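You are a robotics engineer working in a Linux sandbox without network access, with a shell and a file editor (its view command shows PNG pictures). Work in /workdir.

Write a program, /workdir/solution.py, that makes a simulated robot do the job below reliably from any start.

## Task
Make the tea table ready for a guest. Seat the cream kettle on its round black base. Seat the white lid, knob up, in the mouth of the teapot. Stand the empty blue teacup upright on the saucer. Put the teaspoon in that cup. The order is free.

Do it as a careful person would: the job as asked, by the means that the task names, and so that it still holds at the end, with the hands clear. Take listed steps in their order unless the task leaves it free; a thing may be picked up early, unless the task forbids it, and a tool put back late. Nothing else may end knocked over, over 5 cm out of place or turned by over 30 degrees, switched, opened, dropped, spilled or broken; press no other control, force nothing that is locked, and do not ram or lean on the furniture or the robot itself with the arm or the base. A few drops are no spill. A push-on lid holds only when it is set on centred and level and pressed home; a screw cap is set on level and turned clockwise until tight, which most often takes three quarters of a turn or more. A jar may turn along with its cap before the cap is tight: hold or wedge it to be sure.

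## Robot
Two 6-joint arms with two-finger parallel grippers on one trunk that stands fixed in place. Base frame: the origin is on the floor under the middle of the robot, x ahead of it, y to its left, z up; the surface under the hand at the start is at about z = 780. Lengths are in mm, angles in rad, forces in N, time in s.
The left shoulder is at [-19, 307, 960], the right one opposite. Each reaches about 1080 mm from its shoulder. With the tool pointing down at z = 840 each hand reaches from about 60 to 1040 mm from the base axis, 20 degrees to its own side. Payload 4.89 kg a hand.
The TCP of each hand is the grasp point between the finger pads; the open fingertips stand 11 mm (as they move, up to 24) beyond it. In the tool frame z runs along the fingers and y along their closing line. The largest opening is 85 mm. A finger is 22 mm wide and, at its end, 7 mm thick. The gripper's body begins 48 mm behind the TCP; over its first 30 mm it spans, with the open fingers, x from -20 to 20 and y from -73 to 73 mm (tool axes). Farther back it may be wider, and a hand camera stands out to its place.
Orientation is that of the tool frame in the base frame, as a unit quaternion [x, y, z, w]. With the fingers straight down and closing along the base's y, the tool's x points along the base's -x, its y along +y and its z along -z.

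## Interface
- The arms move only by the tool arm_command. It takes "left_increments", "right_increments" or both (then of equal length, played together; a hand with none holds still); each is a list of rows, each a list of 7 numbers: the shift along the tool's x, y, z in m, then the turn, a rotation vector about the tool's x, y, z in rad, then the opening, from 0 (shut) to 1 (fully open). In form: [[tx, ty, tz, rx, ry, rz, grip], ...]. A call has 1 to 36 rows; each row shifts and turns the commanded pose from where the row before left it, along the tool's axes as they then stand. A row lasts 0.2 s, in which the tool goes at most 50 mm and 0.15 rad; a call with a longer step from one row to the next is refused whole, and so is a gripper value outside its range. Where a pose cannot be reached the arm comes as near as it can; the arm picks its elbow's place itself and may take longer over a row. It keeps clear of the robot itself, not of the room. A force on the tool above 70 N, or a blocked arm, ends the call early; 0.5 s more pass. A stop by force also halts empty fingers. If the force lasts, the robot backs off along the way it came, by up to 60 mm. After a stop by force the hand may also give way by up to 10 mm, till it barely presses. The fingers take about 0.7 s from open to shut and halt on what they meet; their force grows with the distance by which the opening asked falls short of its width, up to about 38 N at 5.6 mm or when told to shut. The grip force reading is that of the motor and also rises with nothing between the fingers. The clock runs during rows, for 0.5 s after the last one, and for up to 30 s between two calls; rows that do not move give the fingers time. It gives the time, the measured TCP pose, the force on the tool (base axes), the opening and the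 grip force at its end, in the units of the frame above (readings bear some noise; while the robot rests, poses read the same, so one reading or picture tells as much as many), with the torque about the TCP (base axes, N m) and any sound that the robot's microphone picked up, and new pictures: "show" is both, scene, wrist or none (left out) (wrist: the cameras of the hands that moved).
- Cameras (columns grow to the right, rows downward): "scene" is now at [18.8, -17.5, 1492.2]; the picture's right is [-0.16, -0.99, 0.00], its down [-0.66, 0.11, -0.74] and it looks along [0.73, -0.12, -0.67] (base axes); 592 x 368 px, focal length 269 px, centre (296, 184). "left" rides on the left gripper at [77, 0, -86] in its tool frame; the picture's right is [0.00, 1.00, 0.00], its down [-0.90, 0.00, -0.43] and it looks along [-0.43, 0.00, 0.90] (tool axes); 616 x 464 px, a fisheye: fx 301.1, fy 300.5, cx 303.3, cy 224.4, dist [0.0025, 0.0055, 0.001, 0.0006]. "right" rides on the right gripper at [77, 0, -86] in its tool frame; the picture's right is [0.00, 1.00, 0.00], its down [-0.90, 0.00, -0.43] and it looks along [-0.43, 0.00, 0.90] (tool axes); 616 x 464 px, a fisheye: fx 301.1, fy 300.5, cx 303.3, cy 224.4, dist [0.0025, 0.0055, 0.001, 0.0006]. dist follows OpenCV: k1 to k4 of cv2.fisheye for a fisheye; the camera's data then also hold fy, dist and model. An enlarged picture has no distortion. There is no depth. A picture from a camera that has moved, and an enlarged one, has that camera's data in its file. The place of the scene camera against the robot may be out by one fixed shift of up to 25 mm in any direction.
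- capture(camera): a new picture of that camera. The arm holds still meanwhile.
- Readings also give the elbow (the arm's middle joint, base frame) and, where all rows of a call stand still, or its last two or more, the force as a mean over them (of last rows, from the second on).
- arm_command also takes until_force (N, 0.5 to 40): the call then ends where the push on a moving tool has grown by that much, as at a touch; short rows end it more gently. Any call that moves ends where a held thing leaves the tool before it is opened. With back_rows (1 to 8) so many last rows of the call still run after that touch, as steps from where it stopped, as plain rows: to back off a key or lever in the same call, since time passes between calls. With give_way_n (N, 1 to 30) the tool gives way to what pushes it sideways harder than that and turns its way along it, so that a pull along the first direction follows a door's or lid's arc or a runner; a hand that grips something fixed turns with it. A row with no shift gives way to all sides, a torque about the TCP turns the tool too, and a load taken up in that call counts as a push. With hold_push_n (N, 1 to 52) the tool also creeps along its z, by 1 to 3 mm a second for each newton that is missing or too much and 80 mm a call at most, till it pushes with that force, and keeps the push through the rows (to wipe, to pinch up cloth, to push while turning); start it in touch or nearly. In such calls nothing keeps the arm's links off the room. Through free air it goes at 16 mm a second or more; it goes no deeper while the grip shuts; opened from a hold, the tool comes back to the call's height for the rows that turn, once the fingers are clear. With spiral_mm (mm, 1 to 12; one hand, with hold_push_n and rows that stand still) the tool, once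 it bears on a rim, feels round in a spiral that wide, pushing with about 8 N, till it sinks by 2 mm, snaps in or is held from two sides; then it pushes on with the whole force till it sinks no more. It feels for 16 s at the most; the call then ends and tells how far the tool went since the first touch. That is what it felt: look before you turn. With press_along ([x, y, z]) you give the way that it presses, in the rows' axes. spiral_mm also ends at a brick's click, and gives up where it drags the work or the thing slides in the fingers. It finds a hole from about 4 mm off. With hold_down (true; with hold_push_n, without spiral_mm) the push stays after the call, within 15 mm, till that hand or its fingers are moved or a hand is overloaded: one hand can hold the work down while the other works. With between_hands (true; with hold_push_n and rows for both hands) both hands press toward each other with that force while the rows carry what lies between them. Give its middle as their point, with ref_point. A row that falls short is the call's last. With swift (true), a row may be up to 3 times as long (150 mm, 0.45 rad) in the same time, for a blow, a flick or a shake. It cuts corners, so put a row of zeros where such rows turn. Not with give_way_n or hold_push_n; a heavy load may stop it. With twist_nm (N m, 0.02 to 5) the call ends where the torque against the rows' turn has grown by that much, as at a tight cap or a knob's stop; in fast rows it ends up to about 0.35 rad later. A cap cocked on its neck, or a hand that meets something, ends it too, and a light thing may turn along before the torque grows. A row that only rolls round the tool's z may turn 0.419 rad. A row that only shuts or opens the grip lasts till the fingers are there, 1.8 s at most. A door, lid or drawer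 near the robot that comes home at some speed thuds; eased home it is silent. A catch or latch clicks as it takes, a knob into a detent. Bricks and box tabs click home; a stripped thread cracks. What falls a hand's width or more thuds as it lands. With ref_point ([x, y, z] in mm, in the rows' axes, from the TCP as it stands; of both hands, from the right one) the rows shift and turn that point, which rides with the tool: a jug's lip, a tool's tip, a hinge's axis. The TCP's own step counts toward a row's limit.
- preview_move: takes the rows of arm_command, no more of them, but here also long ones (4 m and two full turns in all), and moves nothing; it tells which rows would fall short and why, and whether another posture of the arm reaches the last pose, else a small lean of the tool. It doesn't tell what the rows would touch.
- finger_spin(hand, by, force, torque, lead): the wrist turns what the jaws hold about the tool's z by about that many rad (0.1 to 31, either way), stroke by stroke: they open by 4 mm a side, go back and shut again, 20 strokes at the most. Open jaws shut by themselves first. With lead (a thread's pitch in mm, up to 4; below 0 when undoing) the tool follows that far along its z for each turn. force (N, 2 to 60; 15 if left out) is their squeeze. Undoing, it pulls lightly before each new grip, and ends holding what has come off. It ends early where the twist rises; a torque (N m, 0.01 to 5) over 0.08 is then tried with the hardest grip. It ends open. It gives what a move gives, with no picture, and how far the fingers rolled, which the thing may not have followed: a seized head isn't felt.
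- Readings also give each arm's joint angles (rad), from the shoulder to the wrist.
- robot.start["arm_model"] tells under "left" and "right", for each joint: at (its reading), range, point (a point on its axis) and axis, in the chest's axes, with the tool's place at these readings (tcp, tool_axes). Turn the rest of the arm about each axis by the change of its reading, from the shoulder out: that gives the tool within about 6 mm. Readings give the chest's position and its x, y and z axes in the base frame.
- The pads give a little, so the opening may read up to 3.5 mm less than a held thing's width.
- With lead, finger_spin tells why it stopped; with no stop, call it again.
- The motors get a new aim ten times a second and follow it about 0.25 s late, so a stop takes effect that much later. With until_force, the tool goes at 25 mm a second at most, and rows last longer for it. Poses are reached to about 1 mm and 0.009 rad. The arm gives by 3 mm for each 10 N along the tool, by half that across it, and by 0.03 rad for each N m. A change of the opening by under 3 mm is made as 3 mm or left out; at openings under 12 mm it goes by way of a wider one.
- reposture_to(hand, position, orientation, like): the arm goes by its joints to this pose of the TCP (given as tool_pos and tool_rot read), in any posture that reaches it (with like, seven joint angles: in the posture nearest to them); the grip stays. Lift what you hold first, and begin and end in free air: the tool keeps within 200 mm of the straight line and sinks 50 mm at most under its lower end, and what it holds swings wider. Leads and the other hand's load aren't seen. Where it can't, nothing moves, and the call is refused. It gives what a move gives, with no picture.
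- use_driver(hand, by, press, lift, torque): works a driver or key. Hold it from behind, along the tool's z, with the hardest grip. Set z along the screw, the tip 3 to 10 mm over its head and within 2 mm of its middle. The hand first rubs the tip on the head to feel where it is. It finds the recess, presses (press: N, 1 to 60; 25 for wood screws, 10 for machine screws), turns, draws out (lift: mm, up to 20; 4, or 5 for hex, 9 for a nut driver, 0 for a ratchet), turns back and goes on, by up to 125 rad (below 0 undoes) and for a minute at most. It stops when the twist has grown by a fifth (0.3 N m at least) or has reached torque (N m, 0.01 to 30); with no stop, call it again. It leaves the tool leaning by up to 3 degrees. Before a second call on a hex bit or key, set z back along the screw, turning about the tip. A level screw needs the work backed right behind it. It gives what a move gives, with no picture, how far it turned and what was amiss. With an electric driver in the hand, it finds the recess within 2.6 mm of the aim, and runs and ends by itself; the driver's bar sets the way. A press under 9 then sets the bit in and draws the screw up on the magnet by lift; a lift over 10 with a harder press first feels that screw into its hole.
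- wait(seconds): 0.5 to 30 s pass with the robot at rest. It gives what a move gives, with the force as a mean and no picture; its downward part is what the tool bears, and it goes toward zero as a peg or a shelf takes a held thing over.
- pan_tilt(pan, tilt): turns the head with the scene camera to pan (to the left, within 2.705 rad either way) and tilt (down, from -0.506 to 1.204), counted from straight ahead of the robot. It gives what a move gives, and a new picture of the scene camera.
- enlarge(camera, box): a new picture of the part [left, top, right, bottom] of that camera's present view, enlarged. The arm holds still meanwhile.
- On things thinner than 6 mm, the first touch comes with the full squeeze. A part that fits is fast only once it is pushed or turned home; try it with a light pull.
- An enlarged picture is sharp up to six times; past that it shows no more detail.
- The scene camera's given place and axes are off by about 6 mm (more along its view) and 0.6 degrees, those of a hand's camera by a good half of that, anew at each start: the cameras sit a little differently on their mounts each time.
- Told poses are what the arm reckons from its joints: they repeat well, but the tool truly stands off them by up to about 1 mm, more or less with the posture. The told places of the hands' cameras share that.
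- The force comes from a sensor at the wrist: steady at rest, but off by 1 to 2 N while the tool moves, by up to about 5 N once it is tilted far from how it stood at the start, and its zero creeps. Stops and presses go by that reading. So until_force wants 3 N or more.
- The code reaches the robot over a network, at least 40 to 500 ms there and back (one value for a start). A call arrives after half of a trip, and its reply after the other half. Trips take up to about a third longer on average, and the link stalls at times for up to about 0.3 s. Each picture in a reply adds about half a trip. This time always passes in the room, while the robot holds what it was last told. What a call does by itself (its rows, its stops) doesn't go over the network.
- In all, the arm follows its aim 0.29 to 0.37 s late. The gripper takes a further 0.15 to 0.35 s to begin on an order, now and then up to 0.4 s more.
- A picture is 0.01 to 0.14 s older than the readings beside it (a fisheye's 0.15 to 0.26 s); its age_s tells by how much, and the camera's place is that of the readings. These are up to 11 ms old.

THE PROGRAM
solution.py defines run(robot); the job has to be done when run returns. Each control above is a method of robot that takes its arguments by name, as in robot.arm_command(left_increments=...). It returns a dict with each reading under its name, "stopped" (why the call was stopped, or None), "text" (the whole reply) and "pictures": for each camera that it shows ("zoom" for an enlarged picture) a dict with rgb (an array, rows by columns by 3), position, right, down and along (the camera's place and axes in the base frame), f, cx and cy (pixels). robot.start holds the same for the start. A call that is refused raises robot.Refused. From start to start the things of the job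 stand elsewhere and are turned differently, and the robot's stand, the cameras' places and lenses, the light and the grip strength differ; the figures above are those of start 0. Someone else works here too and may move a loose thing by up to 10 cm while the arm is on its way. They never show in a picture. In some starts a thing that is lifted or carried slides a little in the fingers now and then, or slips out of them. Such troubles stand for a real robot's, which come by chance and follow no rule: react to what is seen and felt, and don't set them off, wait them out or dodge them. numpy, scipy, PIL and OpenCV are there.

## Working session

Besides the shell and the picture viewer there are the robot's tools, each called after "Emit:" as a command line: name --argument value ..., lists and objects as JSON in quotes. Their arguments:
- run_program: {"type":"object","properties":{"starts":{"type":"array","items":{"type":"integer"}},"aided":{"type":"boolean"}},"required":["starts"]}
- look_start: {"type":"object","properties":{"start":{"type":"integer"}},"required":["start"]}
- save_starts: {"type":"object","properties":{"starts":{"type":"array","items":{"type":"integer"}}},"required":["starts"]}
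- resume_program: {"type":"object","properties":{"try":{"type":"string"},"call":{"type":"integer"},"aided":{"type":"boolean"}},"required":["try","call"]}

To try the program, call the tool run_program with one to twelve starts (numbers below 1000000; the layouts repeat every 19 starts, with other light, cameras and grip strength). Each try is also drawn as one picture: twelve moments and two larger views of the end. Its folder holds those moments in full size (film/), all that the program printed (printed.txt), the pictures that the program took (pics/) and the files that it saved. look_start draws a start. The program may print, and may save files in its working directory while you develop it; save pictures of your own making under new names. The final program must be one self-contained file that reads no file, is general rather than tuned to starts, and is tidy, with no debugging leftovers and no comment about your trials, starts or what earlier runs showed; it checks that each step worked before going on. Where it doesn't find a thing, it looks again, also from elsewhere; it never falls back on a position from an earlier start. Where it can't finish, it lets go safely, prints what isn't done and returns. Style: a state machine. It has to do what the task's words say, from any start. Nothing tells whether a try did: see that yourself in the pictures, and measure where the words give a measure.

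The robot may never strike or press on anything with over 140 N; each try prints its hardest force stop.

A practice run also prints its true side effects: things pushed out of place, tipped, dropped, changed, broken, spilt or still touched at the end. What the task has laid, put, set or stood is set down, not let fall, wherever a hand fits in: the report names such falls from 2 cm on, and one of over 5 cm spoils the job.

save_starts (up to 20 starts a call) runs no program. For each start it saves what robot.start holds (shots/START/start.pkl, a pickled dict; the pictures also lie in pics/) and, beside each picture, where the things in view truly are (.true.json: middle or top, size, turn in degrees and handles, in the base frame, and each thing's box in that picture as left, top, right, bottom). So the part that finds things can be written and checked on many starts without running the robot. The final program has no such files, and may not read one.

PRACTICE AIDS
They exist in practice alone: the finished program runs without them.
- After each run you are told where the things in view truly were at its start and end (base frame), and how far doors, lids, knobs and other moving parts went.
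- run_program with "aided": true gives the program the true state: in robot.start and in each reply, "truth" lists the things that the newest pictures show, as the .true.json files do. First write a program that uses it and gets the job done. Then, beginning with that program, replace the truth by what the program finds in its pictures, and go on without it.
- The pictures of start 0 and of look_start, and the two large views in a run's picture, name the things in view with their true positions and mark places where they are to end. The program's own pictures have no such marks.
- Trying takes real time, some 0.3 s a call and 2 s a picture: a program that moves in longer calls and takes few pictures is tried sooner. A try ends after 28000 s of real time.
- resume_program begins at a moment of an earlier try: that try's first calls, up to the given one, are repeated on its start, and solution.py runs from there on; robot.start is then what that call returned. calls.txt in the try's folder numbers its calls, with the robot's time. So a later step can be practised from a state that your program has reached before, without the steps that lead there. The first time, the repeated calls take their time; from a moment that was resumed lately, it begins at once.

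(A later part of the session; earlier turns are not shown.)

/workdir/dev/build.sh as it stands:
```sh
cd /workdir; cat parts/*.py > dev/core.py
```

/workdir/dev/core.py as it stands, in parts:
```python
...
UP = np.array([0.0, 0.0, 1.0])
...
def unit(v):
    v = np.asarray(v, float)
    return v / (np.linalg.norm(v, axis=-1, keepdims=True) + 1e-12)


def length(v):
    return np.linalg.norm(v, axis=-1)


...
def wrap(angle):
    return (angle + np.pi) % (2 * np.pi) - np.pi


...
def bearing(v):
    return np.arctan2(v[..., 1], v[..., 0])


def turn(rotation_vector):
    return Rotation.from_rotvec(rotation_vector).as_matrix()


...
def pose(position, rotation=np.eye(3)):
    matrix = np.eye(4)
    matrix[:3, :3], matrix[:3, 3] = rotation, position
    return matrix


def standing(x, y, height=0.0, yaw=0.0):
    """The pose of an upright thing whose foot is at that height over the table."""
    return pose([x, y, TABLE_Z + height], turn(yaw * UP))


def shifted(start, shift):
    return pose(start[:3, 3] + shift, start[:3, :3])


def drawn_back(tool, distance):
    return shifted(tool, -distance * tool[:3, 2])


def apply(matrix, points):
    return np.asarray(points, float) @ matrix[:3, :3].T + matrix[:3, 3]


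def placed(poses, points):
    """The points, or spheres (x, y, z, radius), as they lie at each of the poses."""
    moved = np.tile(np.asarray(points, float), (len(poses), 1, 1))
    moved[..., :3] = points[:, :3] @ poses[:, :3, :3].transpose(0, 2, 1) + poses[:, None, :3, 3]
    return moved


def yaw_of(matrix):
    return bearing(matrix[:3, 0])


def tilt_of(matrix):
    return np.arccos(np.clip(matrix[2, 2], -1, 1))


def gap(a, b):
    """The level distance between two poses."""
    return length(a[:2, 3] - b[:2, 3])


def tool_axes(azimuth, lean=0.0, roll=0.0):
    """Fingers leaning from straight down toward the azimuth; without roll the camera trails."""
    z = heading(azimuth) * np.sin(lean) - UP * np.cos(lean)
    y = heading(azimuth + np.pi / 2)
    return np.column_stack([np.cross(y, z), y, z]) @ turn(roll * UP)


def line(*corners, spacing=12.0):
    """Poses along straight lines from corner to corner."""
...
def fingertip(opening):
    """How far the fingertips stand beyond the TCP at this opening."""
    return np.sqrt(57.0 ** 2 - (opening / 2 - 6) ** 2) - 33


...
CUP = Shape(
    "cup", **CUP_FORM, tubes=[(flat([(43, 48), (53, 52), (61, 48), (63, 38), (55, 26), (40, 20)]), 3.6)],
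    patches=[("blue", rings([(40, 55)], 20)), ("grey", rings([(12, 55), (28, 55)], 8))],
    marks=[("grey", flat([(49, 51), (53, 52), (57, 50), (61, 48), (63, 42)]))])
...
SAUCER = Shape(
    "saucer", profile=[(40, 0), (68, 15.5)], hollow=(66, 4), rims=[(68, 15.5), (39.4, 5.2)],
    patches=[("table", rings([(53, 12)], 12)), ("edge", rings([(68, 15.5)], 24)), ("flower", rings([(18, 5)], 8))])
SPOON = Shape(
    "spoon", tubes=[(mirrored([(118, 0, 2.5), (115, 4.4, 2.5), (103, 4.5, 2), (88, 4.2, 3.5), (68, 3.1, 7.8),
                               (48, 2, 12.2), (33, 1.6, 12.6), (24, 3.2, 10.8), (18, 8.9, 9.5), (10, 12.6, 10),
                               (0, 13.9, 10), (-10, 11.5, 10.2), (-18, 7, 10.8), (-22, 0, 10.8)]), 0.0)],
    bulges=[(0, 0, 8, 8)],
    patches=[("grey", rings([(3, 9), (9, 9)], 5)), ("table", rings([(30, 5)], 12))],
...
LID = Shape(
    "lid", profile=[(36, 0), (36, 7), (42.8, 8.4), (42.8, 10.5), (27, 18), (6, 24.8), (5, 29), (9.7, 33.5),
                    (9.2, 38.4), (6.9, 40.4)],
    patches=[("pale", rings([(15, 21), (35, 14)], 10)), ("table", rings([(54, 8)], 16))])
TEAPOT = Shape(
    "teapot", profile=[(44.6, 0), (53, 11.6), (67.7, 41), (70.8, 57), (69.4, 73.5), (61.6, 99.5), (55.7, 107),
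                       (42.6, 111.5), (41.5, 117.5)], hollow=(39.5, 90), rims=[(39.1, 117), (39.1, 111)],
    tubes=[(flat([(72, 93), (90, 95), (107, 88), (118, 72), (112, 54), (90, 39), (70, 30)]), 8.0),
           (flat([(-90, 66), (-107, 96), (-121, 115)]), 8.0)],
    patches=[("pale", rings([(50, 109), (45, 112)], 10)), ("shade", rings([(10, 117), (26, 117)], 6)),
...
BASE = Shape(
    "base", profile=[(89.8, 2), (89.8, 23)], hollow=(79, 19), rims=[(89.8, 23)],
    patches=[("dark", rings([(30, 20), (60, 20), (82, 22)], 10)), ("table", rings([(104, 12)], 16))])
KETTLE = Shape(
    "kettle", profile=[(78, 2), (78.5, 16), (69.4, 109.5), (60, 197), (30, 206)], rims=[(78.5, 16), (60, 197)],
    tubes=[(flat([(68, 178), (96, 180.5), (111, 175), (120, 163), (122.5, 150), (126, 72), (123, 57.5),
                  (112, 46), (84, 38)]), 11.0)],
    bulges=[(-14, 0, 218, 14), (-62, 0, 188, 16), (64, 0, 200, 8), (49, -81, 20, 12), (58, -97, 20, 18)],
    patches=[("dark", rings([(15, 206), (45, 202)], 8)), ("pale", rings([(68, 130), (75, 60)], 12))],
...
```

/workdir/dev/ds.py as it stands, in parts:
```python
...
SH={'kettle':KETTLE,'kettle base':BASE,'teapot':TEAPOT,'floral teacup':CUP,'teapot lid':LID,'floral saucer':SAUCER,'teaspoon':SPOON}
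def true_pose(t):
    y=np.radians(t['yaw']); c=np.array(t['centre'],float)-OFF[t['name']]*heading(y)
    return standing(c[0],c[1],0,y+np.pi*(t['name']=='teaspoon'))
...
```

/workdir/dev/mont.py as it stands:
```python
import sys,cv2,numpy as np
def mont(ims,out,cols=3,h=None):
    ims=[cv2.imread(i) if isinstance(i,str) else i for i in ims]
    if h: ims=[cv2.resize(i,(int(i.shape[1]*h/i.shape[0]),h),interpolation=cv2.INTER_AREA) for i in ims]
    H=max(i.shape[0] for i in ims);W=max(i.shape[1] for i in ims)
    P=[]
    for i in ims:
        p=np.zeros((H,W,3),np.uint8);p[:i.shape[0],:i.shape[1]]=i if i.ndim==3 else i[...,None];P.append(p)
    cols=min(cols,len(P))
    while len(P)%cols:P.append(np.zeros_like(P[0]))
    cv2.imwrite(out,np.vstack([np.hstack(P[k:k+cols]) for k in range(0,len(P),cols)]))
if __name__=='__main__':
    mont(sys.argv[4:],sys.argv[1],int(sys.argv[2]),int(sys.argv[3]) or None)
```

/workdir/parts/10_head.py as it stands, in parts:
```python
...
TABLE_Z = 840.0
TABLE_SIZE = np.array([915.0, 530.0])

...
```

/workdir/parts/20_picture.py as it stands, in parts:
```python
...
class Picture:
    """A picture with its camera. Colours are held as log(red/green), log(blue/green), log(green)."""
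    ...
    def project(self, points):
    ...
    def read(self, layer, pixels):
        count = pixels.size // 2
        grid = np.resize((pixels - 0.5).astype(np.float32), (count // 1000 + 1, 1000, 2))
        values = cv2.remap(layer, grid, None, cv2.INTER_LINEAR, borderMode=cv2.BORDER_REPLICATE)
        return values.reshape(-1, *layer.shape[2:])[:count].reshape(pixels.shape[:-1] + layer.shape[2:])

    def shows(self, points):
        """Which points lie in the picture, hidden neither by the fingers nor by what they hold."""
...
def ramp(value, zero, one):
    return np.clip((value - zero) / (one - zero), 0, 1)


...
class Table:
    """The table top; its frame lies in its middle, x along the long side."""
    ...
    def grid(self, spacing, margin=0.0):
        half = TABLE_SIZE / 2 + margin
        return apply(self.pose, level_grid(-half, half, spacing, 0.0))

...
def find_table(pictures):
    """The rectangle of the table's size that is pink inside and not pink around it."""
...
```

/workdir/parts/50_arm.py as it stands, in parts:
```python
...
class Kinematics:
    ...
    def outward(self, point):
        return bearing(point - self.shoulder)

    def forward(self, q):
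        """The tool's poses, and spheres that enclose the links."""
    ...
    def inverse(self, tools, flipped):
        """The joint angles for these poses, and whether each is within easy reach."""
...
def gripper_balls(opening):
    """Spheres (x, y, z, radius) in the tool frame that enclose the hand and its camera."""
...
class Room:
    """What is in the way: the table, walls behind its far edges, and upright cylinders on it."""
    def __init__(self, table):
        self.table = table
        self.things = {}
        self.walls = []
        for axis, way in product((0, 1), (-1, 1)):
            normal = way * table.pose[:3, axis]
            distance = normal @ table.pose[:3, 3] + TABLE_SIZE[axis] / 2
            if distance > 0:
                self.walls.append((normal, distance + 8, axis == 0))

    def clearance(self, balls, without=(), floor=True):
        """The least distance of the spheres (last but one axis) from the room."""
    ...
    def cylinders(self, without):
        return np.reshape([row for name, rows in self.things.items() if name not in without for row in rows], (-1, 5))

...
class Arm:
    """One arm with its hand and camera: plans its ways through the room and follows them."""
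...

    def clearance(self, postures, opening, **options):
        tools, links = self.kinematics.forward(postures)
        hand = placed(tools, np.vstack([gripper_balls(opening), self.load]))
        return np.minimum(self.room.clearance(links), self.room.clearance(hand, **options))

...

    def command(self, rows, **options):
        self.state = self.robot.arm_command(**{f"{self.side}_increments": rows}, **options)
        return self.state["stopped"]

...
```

```bash
cd /workdir && cat > parts/60_jobs.py <<'EOF'
# ---------------------------------------------------------------- the jobs

def aimed(tips, axes, opening):
    """The tool's pose that brings the middle between its fingertips to a point."""
    return pose(tips - fingertip(opening) * axes[:, 2], axes)


def spun(yaw):
    return pose(np.zeros(3), turn(yaw * UP))


ROUND = np.arange(0, 2 * np.pi, np.pi / 12)


@dataclass
class Grip:
    """A way to hold a thing: the tool's pose in the thing's frame as it comes, and once it is shut."""
    cost: float
    coming: np.ndarray
    shut: np.ndarray


class Job:
    """Put a thing on or in its target. Sizes below are the usual ones."""
    thing = target = None
    flipped = False      # the wrist's posture
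    opening = 30.0       # of the fingers as they come and leave
    widths = (0.0, 0.0)  # what the opening may read with the thing in the fingers
    approach = 60.0      # from how far back the fingers come
    lift = 25.0          # how high it is lifted off
    rise = 30.0          # from how high it is lowered
    depth = 0.0          # how high its foot then lies over the target's
    pace = 30.0          # mm a row while it is carried
    touch = 3.5          # N that tell that it stands
    play = (8.0, 4.0, 0.08)  # how far off centre, too high and tilted it may end

    def __init__(self):
        self.tries = 0

    def grips(self):
        raise NotImplementedError

    def seats(self):
        """The poses in which the thing may end, in the target's frame."""
        return [pose(self.depth * UP, turn(yaw * UP)) for yaw in ROUND]

    def misfit(self, place, target):
        """How far the thing is from being seated; up to 1 is good."""
        errors = gap(place, target), abs(place[2, 3] - target[2, 3] - self.depth), tilt_of(place)
        return (np.array(errors) / self.play).max()


class CupJob(Job):
    """The cup is pinched by its wall, away from the handle."""
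    thing, target = CUP, SAUCER
    opening, widths, depth = 26.0, (0.0, 9.0), 5.0

    def grips(self):
        for side, way, lean in product(ROUND[4:-3], (1, -1), (0, 0.3)):
            wall = aimed(np.array([38.0, 0, 38]), turn([0, 0.15, 0]) @ tool_axes(way * np.pi / 2, lean), 3)
            yield Grip(2 * lean, spun(side) @ wall, spun(side) @ wall)


class LidJob(Job):
    """The lid is pinched by its knob."""
    thing, target = LID, TEAPOT
    opening, widths, depth, rise, play = 44.0, (12.0, 23.0), 109.5, 24.0, (4.5, 3.0, 0.06)

    def grips(self):
        for azimuth, lean in product(ROUND, (0, 0.2, 0.35, 0.5, 0.65)):
            axes = tool_axes(azimuth, lean)
            tool = aimed(35 * UP + (9 - 5 * lean) * axes[:, 2], axes, 19)
            yield Grip(lean, tool, tool)


class SpoonJob(Job):
    """The spoon is pinched by the sides of its handle, and leaned on the cup's rim, bowl down."""
    thing, target = SPOON, CUP
    widths, rise = (2.0, 11.0), 65.0

    def grips(self):
        tips = np.array([76.0, 0, 2])
        for skew in (0, 0.1, -0.1, 0.2, -0.2):
            yield Grip(4 * abs(skew), aimed(tips, tool_axes(skew), 7), aimed(tips, tool_axes(0.0), 7))

    def seats(self):
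        return [spun(yaw) @ pose([7.0, 0, 17], turn([0, -0.68, 0])) for yaw in ROUND[3:-2]]

    def misfit(self, place, target):
        bowl = apply(np.linalg.inv(target) @ place, [0, 0, 5])
        return max(length(bowl[:2]) / 28, abs(bowl[2] - 20) / 18)


class KettleJob(Job):
    """The kettle is too heavy for a pinch: the fingers wrap its handle from the side, under the top bar."""
    thing, target = KETTLE, BASE
    flipped, opening, widths, approach, lift, pace = True, 51.0, (14.0, 32.0), 105.0, 35.0, 18.0
    depth, rise, touch, play = 19.0, 22.0, 7.0, (4.0, 2.5, 0.025)

    def grips(self):
        tool = pose([90.5, 0, 155], tool_axes(np.pi, np.radians(85), np.pi))
        return [Grip(0, tool, tool)]


@dataclass
class Plan:
    grip: Grip
    seat: np.ndarray


class Planner:
    """Chooses grips, seats and ways that the arm can reach and that keep clear of the room."""

    def __init__(self, arm):
        self.arm = arm

    def unease(self, tools, job, without):
        """A cost for each pose of the open hand: infinite out of reach or in touch with something."""
        postures, easy = self.arm.kinematics.inverse(tools, job.flipped)
        free = self.arm.clearance(postures, job.opening, without=without, floor=False)
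        cost = 0.1 * np.abs(postures[:, 5]) + 2 * ramp(free, 35, 0) + 0.5 * ramp(postures[:, 2], 0.6, 0.2)
        return np.where(easy & (free > 4), cost, np.inf)

    def stroke_unease(self, tools, job, height, without):
        """The cost of coming to these poses and of leaving them, along the fingers and upward."""
        back, up = tools.copy(), tools.copy()
        back[:, :3, 3] -= job.approach * tools[:, :3, 2]
        up[:, 2, 3] += height
        return np.max([self.unease(poses, job, without) for poses in (tools, (tools + back) / 2, back, up)], 0)

    def carry(self, job, start, end, held):
        """Corners of a way between two poses that keeps the load clear and, while it can, low."""
        load = placed(held[None], job.thing.balls)[0]
        for extra, low_share in product((0, 40, 90), (0.7, 0.4, 0)):
            across, top = (end - start)[:3, 3] * [1, 1, 0], max(start[2, 3], end[2, 3]) + extra
            corner = shifted(start, low_share * across)
            way = [start, corner, shifted(corner, (top - start[2, 3]) * UP), shifted(end, (top - end[2, 3]) * UP), end]
            if self.arm.leeway(line(*way, spacing=20), 25.0, job.flipped, load, without=[job.thing.name]) > 6:
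                return np.array(way)
        return None

    def plan(self, job, place, target):
        """The easiest way to do the job from where things are, or None."""
        grips, seats = list(job.grips()), job.seats()
        names = [job.thing.name, job.target.name]
        costs = self.stroke_unease(place @ np.array([grip.coming for grip in grips]), job, job.lift, names[:1])
        costs += [grip.cost for grip in grips]
        ends = target @ np.array(seats)
        seat_costs = self.arm.room.clearance(placed(ends, job.thing.balls), names, floor=False)
        seat_costs = np.where(seat_costs > 4, 2 * ramp(seat_costs, 35, 0), np.inf)
        seat_costs += 0.15 * np.abs(wrap(bearing(ends[:, :3, 0]) - yaw_of(place)))
        choices = []
        for index in np.argsort(costs)[:40]:
            if np.isfinite(costs[index]):
                totals = costs[index] + seat_costs + self.stroke_unease(ends @ grips[index].shut, job, job.rise, names)
                choices += [(total, index, seat) for seat, total in enumerate(totals) if np.isfinite(total)]
        for _, index, seat in sorted(choices)[:25]:
            grip = grips[index]
            start, end = shifted(place @ grip.coming, job.lift * UP), shifted(ends[seat] @ grip.shut, job.rise * UP)
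            if self.carry(job, start, end, np.linalg.inv(grip.shut)) is not None:
                return Plan(grip, seats[seat])
        return None


EOF
python3 - <<'EOF'
p='/workdir/parts/50_arm.py'; s=open(p).read()
old=s[s.index("    def clearance(self, postures"):s.index("    def command(")]
new='''    def clearance(self, postures, opening, load=None, **options):
        tools, links = self.kinematics.forward(postures)
        hand = placed(tools, np.vstack([gripper_balls(opening), self.load if load is None else load]))
        return np.minimum(self.room.clearance(links), self.room.clearance(hand, **options))

    def leeway(self, tools, opening, flipped=False, load=None, **options):
        """The least clearance on the way through these poses; far below zero if out of reach."""
        postures, easy = self.kinematics.inverse(tools, flipped)
        if not easy.all() or (np.abs(np.diff(postures, axis=0)) > 1).any():
            return -1000.0
        return self.clearance(postures, opening, load, **options).min()

'''
s=s.replace(old,new);open(p,'w').write(s)
EOF
sh dev/build.sh
cat > dev/layouts.py <<'EOF'
from ds import *
import json,glob,types
def layout(i):
    """robot stub, room, places from the saved truth"""
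    start=pickle.load(open(f'/workdir/shots/{i}/start.pkl','rb'))
    T=[]
    for k in (i,i+19):
        for f in glob.glob(f'/workdir/shots/{k}/pics/*.true.json'):
            j=json.load(open(f)); T+= j if isinstance(j,list) else j.get('things',j.get('truth',[]))
    D={};other=[]
    for t in T:
        if 'size' not in t or t['centre'][2]>1000: continue
        if t['name']=='milk jug' or t['name']=='floral teacup' and (abs(t['yaw']-45)<.5 and t['centre'][1]>-100 or t['centre'][0]<350): other.append((*t['centre'][:2],55,840,965 if t['name']=='milk jug' else 897))
        else: D[t['name']]=t
    table=Table(727,456,0) if i==7 else Table(792,-214,-np.pi/4)
    room=Room(table);P={SH[n]:true_pose(t) for n,t in D.items() if n in SH}
    room.things={sh.name:sh.cylinders(p) for sh,p in P.items()};room.things['clutter']=list(set(other))
    arm=Arm(types.SimpleNamespace(start=start),'left' if i==7 else 'right',room)
    return arm,room,P
if __name__=='__main__':
    import time
    for i in range(19):
        arm,room,P=layout(i);pl=Planner(arm);o=f'{i:2d}'
        for job in (CupJob(),LidJob(),KettleJob(),SpoonJob()):
            if job.thing not in P or job.target not in P: o+=f' | {job.thing.name} n/a';continue
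            t0=time.time();plan=pl.plan(job,P[job.thing],P[job.target])
            o+=f' | {job.thing.name} '+('NONE' if plan is None else f'{plan.grip.cost:.2f}')+f' {time.time()-t0:.1f}s'
            if job.thing is KETTLE: o+=f' rel {np.degrees(wrap(yaw_of(P[KETTLE])-arm.kinematics.outward(P[KETTLE][:3,3])+np.pi)):.0f}'
            end=P[job.target]@(plan.seat if plan else job.seats()[12]);P[job.thing]=end;room.things[job.thing.name]=job.thing.cylinders(end)
        print(o)
EOF
cd dev; python3 - <<'EOF'
from ds import *
for q in ('010_start2','011_start3','010_start7'):
    d=pickle.load(open(f'/workdir/runs/{q}/data.pkl','rb'));print(d['table'][:2,3],np.degrees(yaw_of(d['table'])))
EOF
python3 layouts.py
```

```text
[ 789.77 -231.99] -45.5
[ 795.81 -228.75] -45.00000000000001
[727.48 454.41] -1.0000000000000002
 0 | cup 0.00 0.4s | lid 0.35 0.3s | kettle NONE 0.1s rel -109 | spoon NONE 0.0s
 1 | cup 0.00 0.3s | lid 0.20 0.3s | kettle NONE 0.0s rel 75 | spoon NONE 0.0s
 2 | cup 0.00 0.4s | lid 0.35 0.4s | kettle NONE 0.0s rel -122 | spoon NONE 0.0s
 3 | cup 0.00 0.3s | lid 0.35 0.3s | kettle 0.00 0.1s rel 30 | spoon NONE 0.0s
 4 | cup 0.00 0.4s | lid 0.20 0.3s | kettle 0.00 0.1s rel 28 | spoon NONE 0.0s
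 5 | cup 0.00 0.4s | lid 0.20 0.3s | kettle NONE 0.0s rel 87 | spoon NONE 0.0s
 6 | cup 0.00 0.4s | lid 0.20 0.4s | kettle NONE 0.0s rel 52 | spoon NONE 0.0s
 7 | cup 0.00 0.4s | lid 0.35 0.4s | kettle 0.00 0.1s rel 21 | spoon NONE 0.0s
 8 | cup 0.00 0.4s | lid 0.35 0.3s | kettle NONE 0.0s rel -110 | spoon NONE 0.0s
 9 | cup 0.00 0.3s | lid 0.35 0.3s | kettle NONE 0.0s rel -132 | spoon NONE 0.0s
10 | cup 0.00 0.4s | lid 0.20 0.3s | kettle NONE 1.4s rel -36 | spoon NONE 0.0s
11 | cup 0.00 0.4s | lid 0.35 0.4s | kettle NONE 0.7s rel -5 | spoon NONE 0.0s
12 | cup 0.00 0.3s | lid 0.35 0.3s | kettle NONE 0.0s rel -121 | spoon NONE 0.0s
13 | cup 0.00 0.3s | lid 0.35 0.3s | kettle 0.00 0.1s rel 11 | spoon NONE 0.0s
14 | cup 0.00 0.3s | lid 0.35 0.3s | kettle NONE 0.0s rel 150 | spoon NONE 0.0s
15 | cup 0.00 0.3s | lid 0.35 0.3s | kettle NONE 0.0s rel 117 | spoon NONE 0.0s
16 | cup 0.00 0.3s | lid 0.20 0.3s | kettle NONE 0.0s rel 150 | spoon NONE 0.0s
17 | cup 0.00 0.3s | lid 0.50 0.3s | kettle NONE 0.0s rel -127 | spoon NONE 0.0s
18 | cup 0.00 0.3s | lid 0.35 0.3s | kettle 0.00 0.1s rel -13 | spoon NONE 0.0s
```

```bash
cd /workdir && python3 - <<'EOF'
p='parts/60_jobs.py'; s=open(p).read()
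s=s.replace("names = [job.thing.name, job.target.name]","names = job.touching")
s=s.replace('''        self.tries = 0
''','''        self.tries = 0
        self.touching = [self.thing.name, self.target.name] + [SAUCER.name] * (self.target is CUP)
''')
open(p,'w').write(s)
EOF
sed -i 's/Table(792,-214/Table(792,-230/' dev/layouts.py; sh dev/build.sh; cd dev; cat > /tmp/k1.py <<'EOF'
import sys; sys.path.insert(0,'/workdir/dev')
from layouts import *
for i in range(19):
    arm,room,P=layout(i);pl=Planner(arm);job=KettleJob()
    del room.things['lid'];del room.things['cup']
    k=P[KETTLE];out=arm.kinematics.outward(k[:3,3]);g=job.grips()[0].shut
    rel=np.radians(np.arange(-120,121,10))
    ks=np.array([standing(*k[:2,3],0,out+np.pi+r) for r in rel])
    c=pl.stroke_unease(ks@g,job,35,['kettle'])
    q,e=arm.kinematics.inverse(ks@g,True)
    b=P[BASE];ob=arm.kinematics.outward(b[:3,3])
    bs=np.array([standing(*b[:2,3],19,ob+np.pi+r) for r in rel])
    c2=pl.stroke_unease(bs@g,job,22,['kettle','base'])
    sc=room.clearance(placed(bs,KETTLE.balls),['kettle','base'],floor=False)
    f=lambda c:''.join('#' if np.isfinite(x) else '.' for x in c)
    loc=apply(room.table.inverse,k[:3,3])
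    print(f'{i:2d} rel {np.degrees(wrap(yaw_of(k)-out+np.pi)):5.0f} wall {457-loc[0]:4.0f} edge {265+loc[1]:4.0f} lid {gap(k,P[LID]):4.0f} base {gap(k,b):4.0f} pot-base {gap(b,P[TEAPOT]):4.0f}',f(np.where(e,0,np.inf)),f(c),f(c2+np.where(sc>4,0,np.inf)),f'{sc.max():.0f}')
EOF
python3 /tmp/k1.py
```

```text
 0 rel  -109 wall   82 edge  106 lid  472 base  322 pot-base  351 .......##########........ .......#########......... ..........#####.......... 38
 1 rel    75 wall  101 edge  130 lid  234 base  302 pot-base  390 .......##########........ .......#########......... ........########......... 71
 2 rel  -122 wall  119 edge   67 lid  186 base  371 pot-base  238 ......###########........ .......#########......... .........#######......... 32
 3 rel    30 wall  175 edge  161 lid  260 base  258 pot-base  282 ......###########........ .......#########......... ..........####........... 46
 4 rel    28 wall  105 edge  218 lid  386 base  254 pot-base  370 .......##########........ .......#########......... .........#######......... 21
 5 rel    87 wall  188 edge  149 lid  320 base  257 pot-base  533 ......###########........ .......#########......... ..........###............ 24
 6 rel    52 wall  250 edge  122 lid  167 base  313 pot-base  384 .......#########....#.... .......########.......... ........######........... 25
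 7 rel    21 wall  107 edge   84 lid  248 base  323 pot-base  208 .........#######......... ..........######......... .............###......... 52
 8 rel  -110 wall  164 edge   68 lid  344 base  356 pot-base  287 ......##########......... .......#########......... .........######.......... 36
 9 rel  -132 wall  230 edge  120 lid  261 base  323 pot-base  281 .......#########......... .......########.......... .........#####........... 19
10 rel   -36 wall   81 edge   78 lid  253 base  373 pot-base  264 ......###########........ .......#########......... ........########......... 40
11 rel    -5 wall   83 edge  205 lid  283 base  235 pot-base  343 .......##########........ ........########......... ..........#####.......... 26
12 rel  -121 wall  119 edge   54 lid  152 base  300 pot-base  342 ......###########........ .......#########......... ........########......... 120
13 rel    11 wall   98 edge  155 lid  231 base  279 pot-base  335 .......##########........ .......#########......... .........######.......... 37
14 rel   150 wall  182 edge  118 lid  219 base  313 pot-base  323 ......###########........ .......#########......... ..........####........... 30
15 rel   117 wall  174 edge  126 lid  176 base  316 pot-base  294 ......###########........ .......#########......... .........######.......... 19
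16 rel   150 wall  248 edge  117 lid  251 base  349 pot-base  406 .......#########....#.... .......########.......... ......................... -3
17 rel  -127 wall  105 edge  135 lid  331 base  324 pot-base  265 .......##########........ .......#########......... ..........#####.......... 10
18 rel   -13 wall  116 edge  102 lid  377 base  279 pot-base  369 ......###########........ .......#########......... ........#######.......... 93
```

```bash
cd /workdir/dev; cat > /tmp/k2.py <<'EOF'
import sys; sys.path.insert(0,'/workdir/dev')
from layouts import *
for q in ('010_start2','011_start3','010_start7'):
    d=load(f'/workdir/runs/{q}/data.pkl');t=find_table(d['S']);print(q,t.pose[:2,3],np.degrees(yaw_of(t.pose)))
    ims=[]
    g=Table(*t.pose[:2,3],yaw_of(t.pose)).grid(1.0,50)
    acc=0;w=0
    for p in d['S']:
        ok=p.shows(g)[...,None];acc=acc+ok*p.read(p.data['rgb'].astype(np.float32),p.project(g));w=w+ok
    im=np.ascontiguousarray((acc/np.maximum(w,1)).astype(np.uint8)[...,::-1])
    cv2.rectangle(im,(50,50),(580,965),(0,255,0),1);cv2.imwrite(f'/tmp/t_{q}.png',im)
mont([f'/tmp/t_{q}.png' for q in ('010_start2','011_start3','010_start7')],'/tmp/o.png',3,900)
for i in range(19):
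    arm,room,P=layout(i)
    print(i,*[(s.name,(TABLE_SIZE/2-np.abs(apply(room.table.inverse,P[s][:3,3])[:2])).round().tolist()) for s in (BASE,TEAPOT,KETTLE,SAUCER,CUP)])
EOF
python3 /tmp/k2.py
```

```text
010_start2 [ 805.71 -227.33] -45.00000000000001
011_start3 [ 809.25 -230.87] -45.00000000000001
010_start7 [701.46 457.07] -0.5
0 ('base', [146.0, 108.0]) ('teapot', [419.0, 76.0]) ('kettle', [83.0, 106.0]) ('saucer', [121.0, 94.0]) ('cup', [309.0, 89.0])
1 ('base', [257.0, 141.0]) ('teapot', [271.0, 93.0]) ('kettle', [101.0, 130.0]) ('saucer', [182.0, 80.0]) ('cup', [427.0, 100.0])
2 ('base', [206.0, 102.0]) ('teapot', [443.0, 92.0]) ('kettle', [120.0, 67.0]) ('saucer', [252.0, 124.0]) ('cup', [454.0, 99.0])
3 ('base', [116.0, 119.0]) ('teapot', [397.0, 98.0]) ('kettle', [175.0, 161.0]) ('saucer', [274.0, 78.0]) ('cup', [453.0, 89.0])
4 ('base', [230.0, 91.0]) ('teapot', [315.0, 103.0]) ('kettle', [106.0, 218.0]) ('saucer', [265.0, 139.0]) ('cup', [444.0, 55.0])
5 ('base', [94.0, 142.0]) ('teapot', [293.0, 68.0]) ('kettle', [189.0, 149.0]) ('saucer', [217.0, 245.0]) ('cup', [417.0, 85.0])
6 ('base', [255.0, 95.0]) ('teapot', [276.0, 79.0]) ('kettle', [251.0, 122.0]) ('saucer', [194.0, 79.0]) ('cup', [394.0, 107.0])
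7 ('base', [122.0, 123.0]) ('teapot', [331.0, 123.0]) ('kettle', [108.0, 84.0]) ('saucer', [178.0, 78.0]) ('cup', [427.0, 35.0])
8 ('base', [194.0, 107.0]) ('teapot', [438.0, 57.0]) ('kettle', [165.0, 68.0]) ('saucer', [243.0, 247.0]) ('cup', [402.0, 74.0])
9 ('base', [198.0, 89.0]) ('teapot', [440.0, 43.0]) ('kettle', [230.0, 120.0]) ('saucer', [118.0, 88.0]) ('cup', [332.0, 104.0])
10 ('base', [232.0, 110.0]) ('teapot', [419.0, 99.0]) ('kettle', [82.0, 78.0]) ('saucer', [253.0, 97.0]) ('cup', [435.0, 71.0])
11 ('base', [137.0, 96.0]) ('teapot', [438.0, 47.0]) ('kettle', [84.0, 205.0]) ('saucer', [114.0, 180.0]) ('cup', [423.0, 157.0])
12 ('base', [212.0, 191.0]) ('teapot', [387.0, 60.0]) ('kettle', [120.0, 54.0]) ('saucer', [221.0, 68.0]) ('cup', [390.0, 48.0])
13 ('base', [178.0, 107.0]) ('teapot', [405.0, 63.0]) ('kettle', [98.0, 155.0]) ('saucer', [211.0, 126.0]) ('cup', [416.0, 68.0])
14 ('base', [154.0, 100.0]) ('teapot', [439.0, 80.0]) ('kettle', [183.0, 118.0]) ('saucer', [144.0, 184.0]) ('cup', [369.0, 144.0])
15 ('base', [211.0, 90.0]) ('teapot', [414.0, 41.0]) ('kettle', [174.0, 126.0]) ('saucer', [91.0, 104.0]) ('cup', [441.0, 111.0])
16 ('base', [198.0, 68.0]) ('teapot', [312.0, 97.0]) ('kettle', [249.0, 117.0]) ('saucer', [213.0, 241.0]) ('cup', [376.0, 69.0])
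17 ('base', [182.0, 80.0]) ('teapot', [445.0, 42.0]) ('kettle', [105.0, 135.0]) ('saucer', [266.0, 112.0]) ('cup', [437.0, 100.0])
18 ('base', [203.0, 163.0]) ('teapot', [363.0, 42.0]) ('kettle', [116.0, 102.0]) ('saucer', [149.0, 165.0]) ('cup', [332.0, 158.0])
```

View /tmp/o.png

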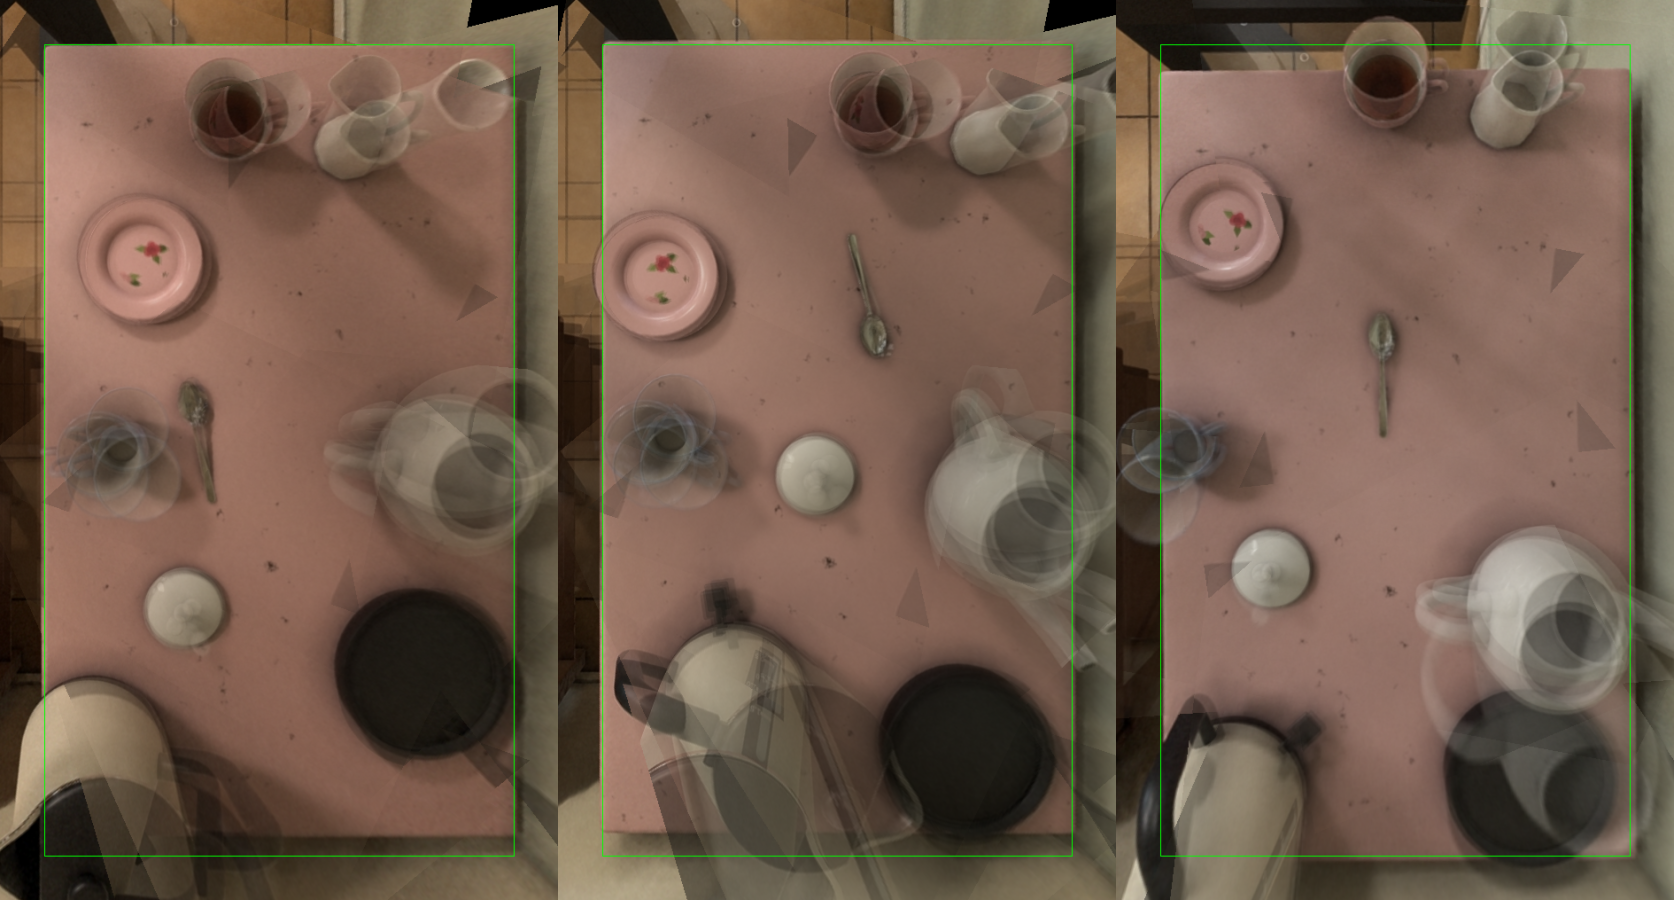

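```bash
cd /workdir && sed -i 's/TABLE_SIZE = np.array(\[915.0, 530.0\])/TABLE_SIZE = np.array([890.0, 530.0])/' parts/10_head.py && sed -i 's/distance + 8, axis == 0/distance + 15, axis == 0/' parts/50_arm.py && sh dev/build.sh && cd dev && python3 - <<'EOF'
from ds import *
TT={}
for i in range(38):
    try: s=pickle.load(open(f'/workdir/shots/{i}/start.pkl','rb'))
    except FileNotFoundError: continue
    P=[Picture(s['pictures']['scene'])]
    for side in ('left','right'):
        P.append(Picture(s['pictures'][side],pose(s[side+'_tool_pos'],Rotation.from_quat(s[side+'_tool_rot']).as_matrix())))
    t=find_table(P);TT[i]=(*t.pose[:2,3],yaw_of(t.pose))
for i in range(19): print(i,[np.round([*TT[k][:2],np.degrees(TT[k][2])]).tolist() for k in (i,i+19) if k in TT])
pickle.dump(TT,open('tables.pkl','wb'))
for q in ('010_start2','011_start3','010_start7'):
    d=load(f'/workdir/runs/{q}/data.pkl');t=find_table(d['S']);print(q,t.pose[:2,3],np.degrees(yaw_of(t.pose)))
EOF
```

```text
0 [[781.0, -231.0, -46.0], [782.0, -232.0, -46.0]]
1 [[763.0, -240.0, -50.0], [785.0, -223.0, -45.0]]
2 [[779.0, -222.0, -46.0], [784.0, -217.0, -46.0]]
3 [[786.0, -218.0, -45.0], [773.0, -235.0, -46.0]]
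4 [[784.0, -217.0, -45.0], [770.0, -220.0, -45.0]]
5 [[781.0, -220.0, -45.0], [781.0, -227.0, -45.0]]
6 [[793.0, -226.0, -45.0], [793.0, -225.0, -46.0]]
7 [[716.0, 454.0, -1.0], [705.0, 454.0, -1.0]]
8 [[783.0, -226.0, -46.0], [784.0, -217.0, -46.0]]
9 [[774.0, -213.0, -46.0], [783.0, -229.0, -45.0]]
10 [[778.0, -235.0, -46.0], [787.0, -221.0, -46.0]]
11 [[769.0, -211.0, -46.0], [783.0, -226.0, -46.0]]
12 [[785.0, -224.0, -46.0], [787.0, -226.0, -45.0]]
13 [[785.0, -223.0, -46.0], [787.0, -226.0, -46.0]]
14 [[785.0, -223.0, -45.0], [778.0, -218.0, -46.0]]
15 [[790.0, -223.0, -46.0], [786.0, -223.0, -46.0]]
16 [[785.0, -223.0, -46.0], [776.0, -219.0, -46.0]]
17 [[781.0, -231.0, -46.0], [785.0, -224.0, -46.0]]
18 [[777.0, -217.0, -46.0]]
010_start2 [ 798.29 -219.91] -45.00000000000001
011_start3 [ 798.29 -219.91] -45.00000000000001
010_start7 [717.96 457.  ] -0.5
```

```bash
cd /workdir/dev; sed -i 's/Table(727,456,0) if i==7 else Table(792,-230/Table(718,457,0) if i==7 else Table(798,-220/' layouts.py; python3 - <<'EOF'
from layouts import *
for i in range(19):
    arm,room,P=layout(i);o=[]
    for s in (BASE,TEAPOT,KETTLE):
        b=placed((room.table.inverse@P[s])[None],s.balls)[0]
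        o.append((s.name,((b[:,:2]+b[:,3:]).max(0)-TABLE_SIZE/2).round().tolist()))
    print(i,o)
EOF
python3 /tmp/k1.py | cut -c1-150
```

```text
0 [('base', [-41.0, -30.0]), ('teapot', [-362.0, -17.0]), ('kettle', [31.0, -302.0])]
1 [('base', [-152.0, -63.0]), ('teapot', [-507.0, -34.0]), ('kettle', [-8.0, -333.0])]
2 [('base', [-101.0, -24.0]), ('teapot', [-357.0, 24.0]), ('kettle', [11.0, -338.0])]
3 [('base', [-11.0, -40.0]), ('teapot', [-259.0, -39.0]), ('kettle', [-82.0, -302.0])]
4 [('base', [-125.0, -13.0]), ('teapot', [-493.0, -21.0]), ('kettle', [-12.0, -245.0])]
5 [('base', [11.0, -63.0]), ('teapot', [-481.0, -9.0]), ('kettle', [-89.0, -314.0])]
6 [('base', [-150.0, -17.0]), ('teapot', [-507.0, -20.0]), ('kettle', [-157.0, -341.0])]
7 [('base', [-11.0, -34.0]), ('teapot', [-239.0, 5.0]), ('kettle', [-8.0, -347.0])]
8 [('base', [-90.0, -28.0]), ('teapot', [-336.0, 2.0]), ('kettle', [-51.0, -340.0])]
9 [('base', [-93.0, -10.0]), ('teapot', [-332.0, 16.0]), ('kettle', [-98.0, -285.0])]
10 [('base', [-127.0, -32.0]), ('teapot', [-402.0, -5.0]), ('kettle', [12.0, -344.0])]
11 [('base', [-32.0, -18.0]), ('teapot', [-336.0, 12.0]), ('kettle', [10.0, -258.0])]
12 [('base', [-107.0, -112.0]), ('teapot', [-385.0, -1.0]), ('kettle', [11.0, -351.0])]
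13 [('base', [-73.0, -29.0]), ('teapot', [-366.0, -4.0]), ('kettle', [-4.0, -308.0])]
14 [('base', [-49.0, -22.0]), ('teapot', [-335.0, -21.0]), ('kettle', [-32.0, -344.0])]
15 [('base', [-106.0, -11.0]), ('teapot', [-360.0, 18.0]), ('kettle', [-34.0, -337.0])]
16 [('base', [-93.0, 11.0]), ('teapot', [-463.0, -38.0]), ('kettle', [-99.0, -345.0])]
17 [('base', [-77.0, -2.0]), ('teapot', [-301.0, 18.0]), ('kettle', [27.0, -270.0])]
18 [('base', [-98.0, -85.0]), ('teapot', [-407.0, 17.0]), ('kettle', [-23.0, -352.0])]
 0 rel  -109 wall   80 edge   95 lid  472 base  322 pot-base  351 .......##########........ .......#########......... ..........#####.......... 56
 1 rel    75 wall   98 edge  119 lid  234 base  302 pot-base  390 .......##########........ .......#########......... ........########......... 89
 2 rel  -122 wall  116 edge   55 lid  186 base  371 pot-base  238 ......###########........ .......#########......... .........#######......... 50
 3 rel    30 wall  172 edge  149 lid  260 base  258 pot-base  282 ......###########........ .......#########......... ..........####........... 37
 4 rel    28 wall  102 edge  206 lid  386 base  254 pot-base  370 .......##########........ .......#########......... .........#######......... 39
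 5 rel    87 wall  186 edge  138 lid  320 base  257 pot-base  533 ......###########........ .......#########......... ..........###............ 15
 6 rel    52 wall  247 edge  110 lid  167 base  313 pot-base  384 .......#########....#.... .......########.......... ........######........... 43
 7 rel    21 wall   98 edge   83 lid  248 base  323 pot-base  208 .........#######......... ..........######......... .............###......... 38
 8 rel  -110 wall  162 edge   57 lid  344 base  356 pot-base  287 ......##########......... .......#########......... .........######.......... 55
 9 rel  -132 wall  227 edge  108 lid  261 base  323 pot-base  281 .......#########......... .......########.......... .........#####........... 37
10 rel   -36 wall   78 edge   67 lid  253 base  373 pot-base  264 ......###########........ .......#########......... ........########......... 58
11 rel    -5 wall   81 edge  194 lid  283 base  235 pot-base  343 .......##########........ ........########......... ..........#####.......... 44
12 rel  -121 wall  116 edge   43 lid  152 base  300 pot-base  342 ......###########........ .......#########......... ........########......... 121
13 rel    11 wall   95 edge  144 lid  231 base  279 pot-base  335 .......##########........ .......#########......... .........######.......... 55
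14 rel   150 wall  179 edge  107 lid  219 base  313 pot-base  323 ......###########........ .......#########......... ..........####........... 48
15 rel   117 wall  171 edge  115 lid  176 base  316 pot-base  294 ......###########........ .......#########......... .........######.......... 38
16 rel   150 wall  245 edge  106 lid  251 base  349 pot-base  406 .......#########....#.... .......########.......... ..........###............ 16
17 rel  -127 wall  102 edge  123 lid  331 base  324 pot-base  265 .......##########........ .......#########......... ..........#####.......... 28
18 rel   -13 wall  113 edge   90 lid  377 base  279 pot-base  369 ......###########........ .......#########......... ........#######.......... 111
```

```bash
cd /workdir && sed -i 's/distance + 15, axis == 0/distance + 25, axis == 0/' parts/50_arm.py && python3 - <<'EOF'
p='parts/60_jobs.py'; s=open(p).read()
s=s.rstrip('\n')+'''

    def plan_turn(self, place):
        """The tool's poses that draw the kettle over the table till its handle faces the arm, or None.

        Led by the top bar of its handle, the kettle follows like a trailer whose axle lies behind its middle.
        """
        arm, room = self.arm, self.arm.room
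        wanted = wrap(arm.kinematics.outward(place[:3, 3]) + np.pi - 0.15 * arm.kinematics.sign - yaw_of(place))
        axle = pose([-TRAIL, 0, 0])
        grips = []
        for lean, azimuth, way in product((0, 0.2, 0.35, 0.5, 0.65), ROUND[::2], (1, -1)):
            z = tool_axes(azimuth, lean)[:, 2]
            y = way * unit(np.cross([1, 0, 0], z))
            grip = aimed([94, 0, 180] + 12 * z, np.column_stack([np.cross(y, z), y, z]), 22)
            if (lean or not azimuth) and arm.leeway(line(drawn_back(place @ grip, 60), place @ grip), BAR_OPENING) > 1:
                grips.append(grip)
        for share, pull in product((1, 0.7, 0.4, 0), (0, 40, 80, 120, 160, -40)):
            moves = [pose([x, 0, 0]) for x in np.linspace(0, pull, 5)]
            moves += [moves[-1] @ axle @ spun(yaw) @ np.linalg.inv(axle) for yaw in np.linspace(0, share * wanted, 16)]
            way = place @ np.array(moves)
            inset = room.table.inset(way[:, :3, 3])
            free = room.clearance(placed(way, KETTLE.balls), [KETTLE.name], floor=False)
            safe = inset.min() > min(inset[0] - 3, 85) and inset[-1] > 90 and free.min() > min(free[0] - 3, 20)
            for grip in grips if safe and (share or pull) else ():
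                tools = np.concatenate([way @ grip, drawn_back(way[-1] @ grip, 60)[None]])
                if arm.leeway(tools, BAR_OPENING, without=[KETTLE.name]) > 12:
                    return tools[:-1]
        return None


'''
s=s.replace("ROUND = np.arange(0, 2 * np.pi, np.pi / 12)\n","ROUND = np.arange(0, 2 * np.pi, np.pi / 12)\nTRAIL = 40.0\nBAR_OPENING = 48.0\n")
open(p,'w').write(s)
EOF
sh dev/build.sh; cd dev; cat > /tmp/k3.py <<'EOF'
import sys; sys.path.insert(0,'/workdir/dev')
from layouts import *
import time
for i in range(19):
    arm,room,P=layout(i);pl=Planner(arm);o=f'{i:2d}'
    for job in (CupJob(),LidJob(),KettleJob(),SpoonJob()):
        for k in range(4):
            plan=pl.plan(job,P[job.thing],P[job.target])
            if plan or job.thing is not KETTLE: break
            t0=time.time();tools=pl.plan_turn(P[KETTLE])
            if tools is None: o+=' NOTURN';break
            new=tools[-1]@np.linalg.inv(tools[0])@P[KETTLE]
            o+=f' [turn {np.degrees(wrap(yaw_of(new)-yaw_of(P[KETTLE]))):.0f} pull {length(tools[4,:3,3]-tools[0,:3,3]):.0f} lean {np.arccos(-tools[0,2,2]):.2f} {time.time()-t0:.1f}s]'
            P[KETTLE]=new;room.things['kettle']=KETTLE.cylinders(new)
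        o+=f' {job.thing.name} '+('NONE' if plan is None else f'{plan.grip.cost:.2f}')+' |'
        end=P[job.target]@(plan.seat if plan else job.seats()[12]);P[job.thing]=end;room.things[job.thing.name]=job.thing.cylinders(end)
    print(o)
EOF
python3 /tmp/k3.py
```

```text
 0 cup 0.00 | lid 0.35 | [turn 100 pull 80 lean 0.65 0.1s] kettle 0.00 | spoon 0.00 |
 1 cup 0.00 | lid 0.20 | [turn -84 pull 0 lean 0.50 0.1s] kettle 0.00 | spoon 0.00 |
 2 cup 0.00 | lid 0.35 | [turn 114 pull 120 lean 0.65 0.2s] kettle 0.00 | spoon 0.00 |
 3 cup 0.00 | lid 0.35 | kettle 0.00 | spoon 0.00 |
 4 cup 0.00 | lid 0.20 | kettle 0.00 | spoon 0.00 |
 5 cup 0.00 | lid 0.20 | [turn -95 pull 0 lean 0.35 0.1s] kettle 0.00 | spoon 0.00 |
 6 cup 0.00 | lid 0.20 | [turn -61 pull 0 lean 0.00 0.1s] kettle 0.00 | spoon 0.00 |
 7 cup 0.00 | lid 0.35 | kettle 0.00 | spoon 0.00 |
 8 cup 0.00 | lid 0.35 | [turn 101 pull 120 lean 0.20 0.2s] kettle 0.00 | spoon 0.00 |
 9 cup 0.00 | lid 0.35 | [turn 123 pull 80 lean 0.35 0.2s] kettle 0.00 | spoon 0.00 |
10 cup 0.00 | lid 0.20 | kettle 0.00 | spoon 0.00 |
11 cup 0.00 | lid 0.35 | kettle 0.00 | spoon NONE |
12 cup 0.00 | lid 0.35 | [turn 79 pull 80 lean 0.50 0.3s] kettle 0.00 | spoon 0.00 |
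13 cup 0.00 | lid 0.35 | kettle 0.00 | spoon 0.00 |
14 cup 0.00 | lid 0.35 | [turn 0 pull 40 lean 0.50 0.7s] [turn 0 pull 40 lean 0.50 0.6s] [turn 0 pull 40 lean 0.50 0.7s] [turn 0 pull 40 lean 0.50 0.6s] kettle NONE | spoon 0.80 |
15 cup 0.00 | lid 0.35 | [turn -126 pull 0 lean 0.50 0.1s] kettle 0.00 | spoon 0.00 |
16 cup 0.00 | lid 0.20 | [turn 0 pull 40 lean 0.35 0.6s] [turn 0 pull 40 lean 0.65 0.6s] [turn 0 pull 40 lean 0.50 0.7s] [turn 0 pull 40 lean 0.65 0.6s] kettle NONE | spoon 0.00 |
17 cup 0.00 | lid 0.50 | [turn 83 pull 40 lean 0.65 0.3s] kettle 0.00 | spoon 0.00 |
18 cup 0.00 | lid 0.35 | kettle 0.00 | spoon 0.00 |
```

```bash
cd /workdir/dev; cat > /tmp/k4.py <<'EOF'
import sys; sys.path.insert(0,'/workdir/dev')
from layouts import *
arm,room,P=layout(11);pl=Planner(arm);job=SpoonJob()
room.things['cup']=CUP.cylinders(P[SAUCER]);del room.things['lid']
t=P[SPOON]@np.array([g.coming for g in job.grips()])
q,e=arm.kinematics.inverse(t,False);print(q,e,arm.clearance(q,30,without=['spoon'],floor=False),arm.kinematics.low,arm.kinematics.high)
print({s.name:p[:2,3] for s,p in P.items()},np.degrees(yaw_of(P[SPOON])))
print(pl.stroke_unease(t,job,25,['spoon']))
EOF
python3 /tmp/k4.py
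```

```text
[[0.17 0.94 0.89 1.83 1.57 0.4 ]
 [0.17 0.94 0.89 1.83 1.57 0.3 ]
 [0.17 0.94 0.89 1.83 1.57 0.5 ]
 [0.17 0.94 0.89 1.83 1.57 0.2 ]
 [0.17 0.94 0.89 1.83 1.57 0.6 ]] [ True  True  True  True  True] [-10.14  -6.01 -13.85  -1.55 -17.02] [-2.89 -1.58  0.11 -1.07 -2.89 -2.97] [2.89 1.87 2.78 4.68 2.89 2.97]
{'kettle': array([1013.81, -536.55]), 'base': array([1138., -337.]), 'lid': array([ 901., -277.]), 'teapot': array([932.12, -62.12]), 'cup': array([ 739.72, -330.73]), 'saucer': array([489., -47.]), 'spoon': array([ 773.23, -128.2 ])} -13.00000000000002
[inf inf inf inf inf]
```

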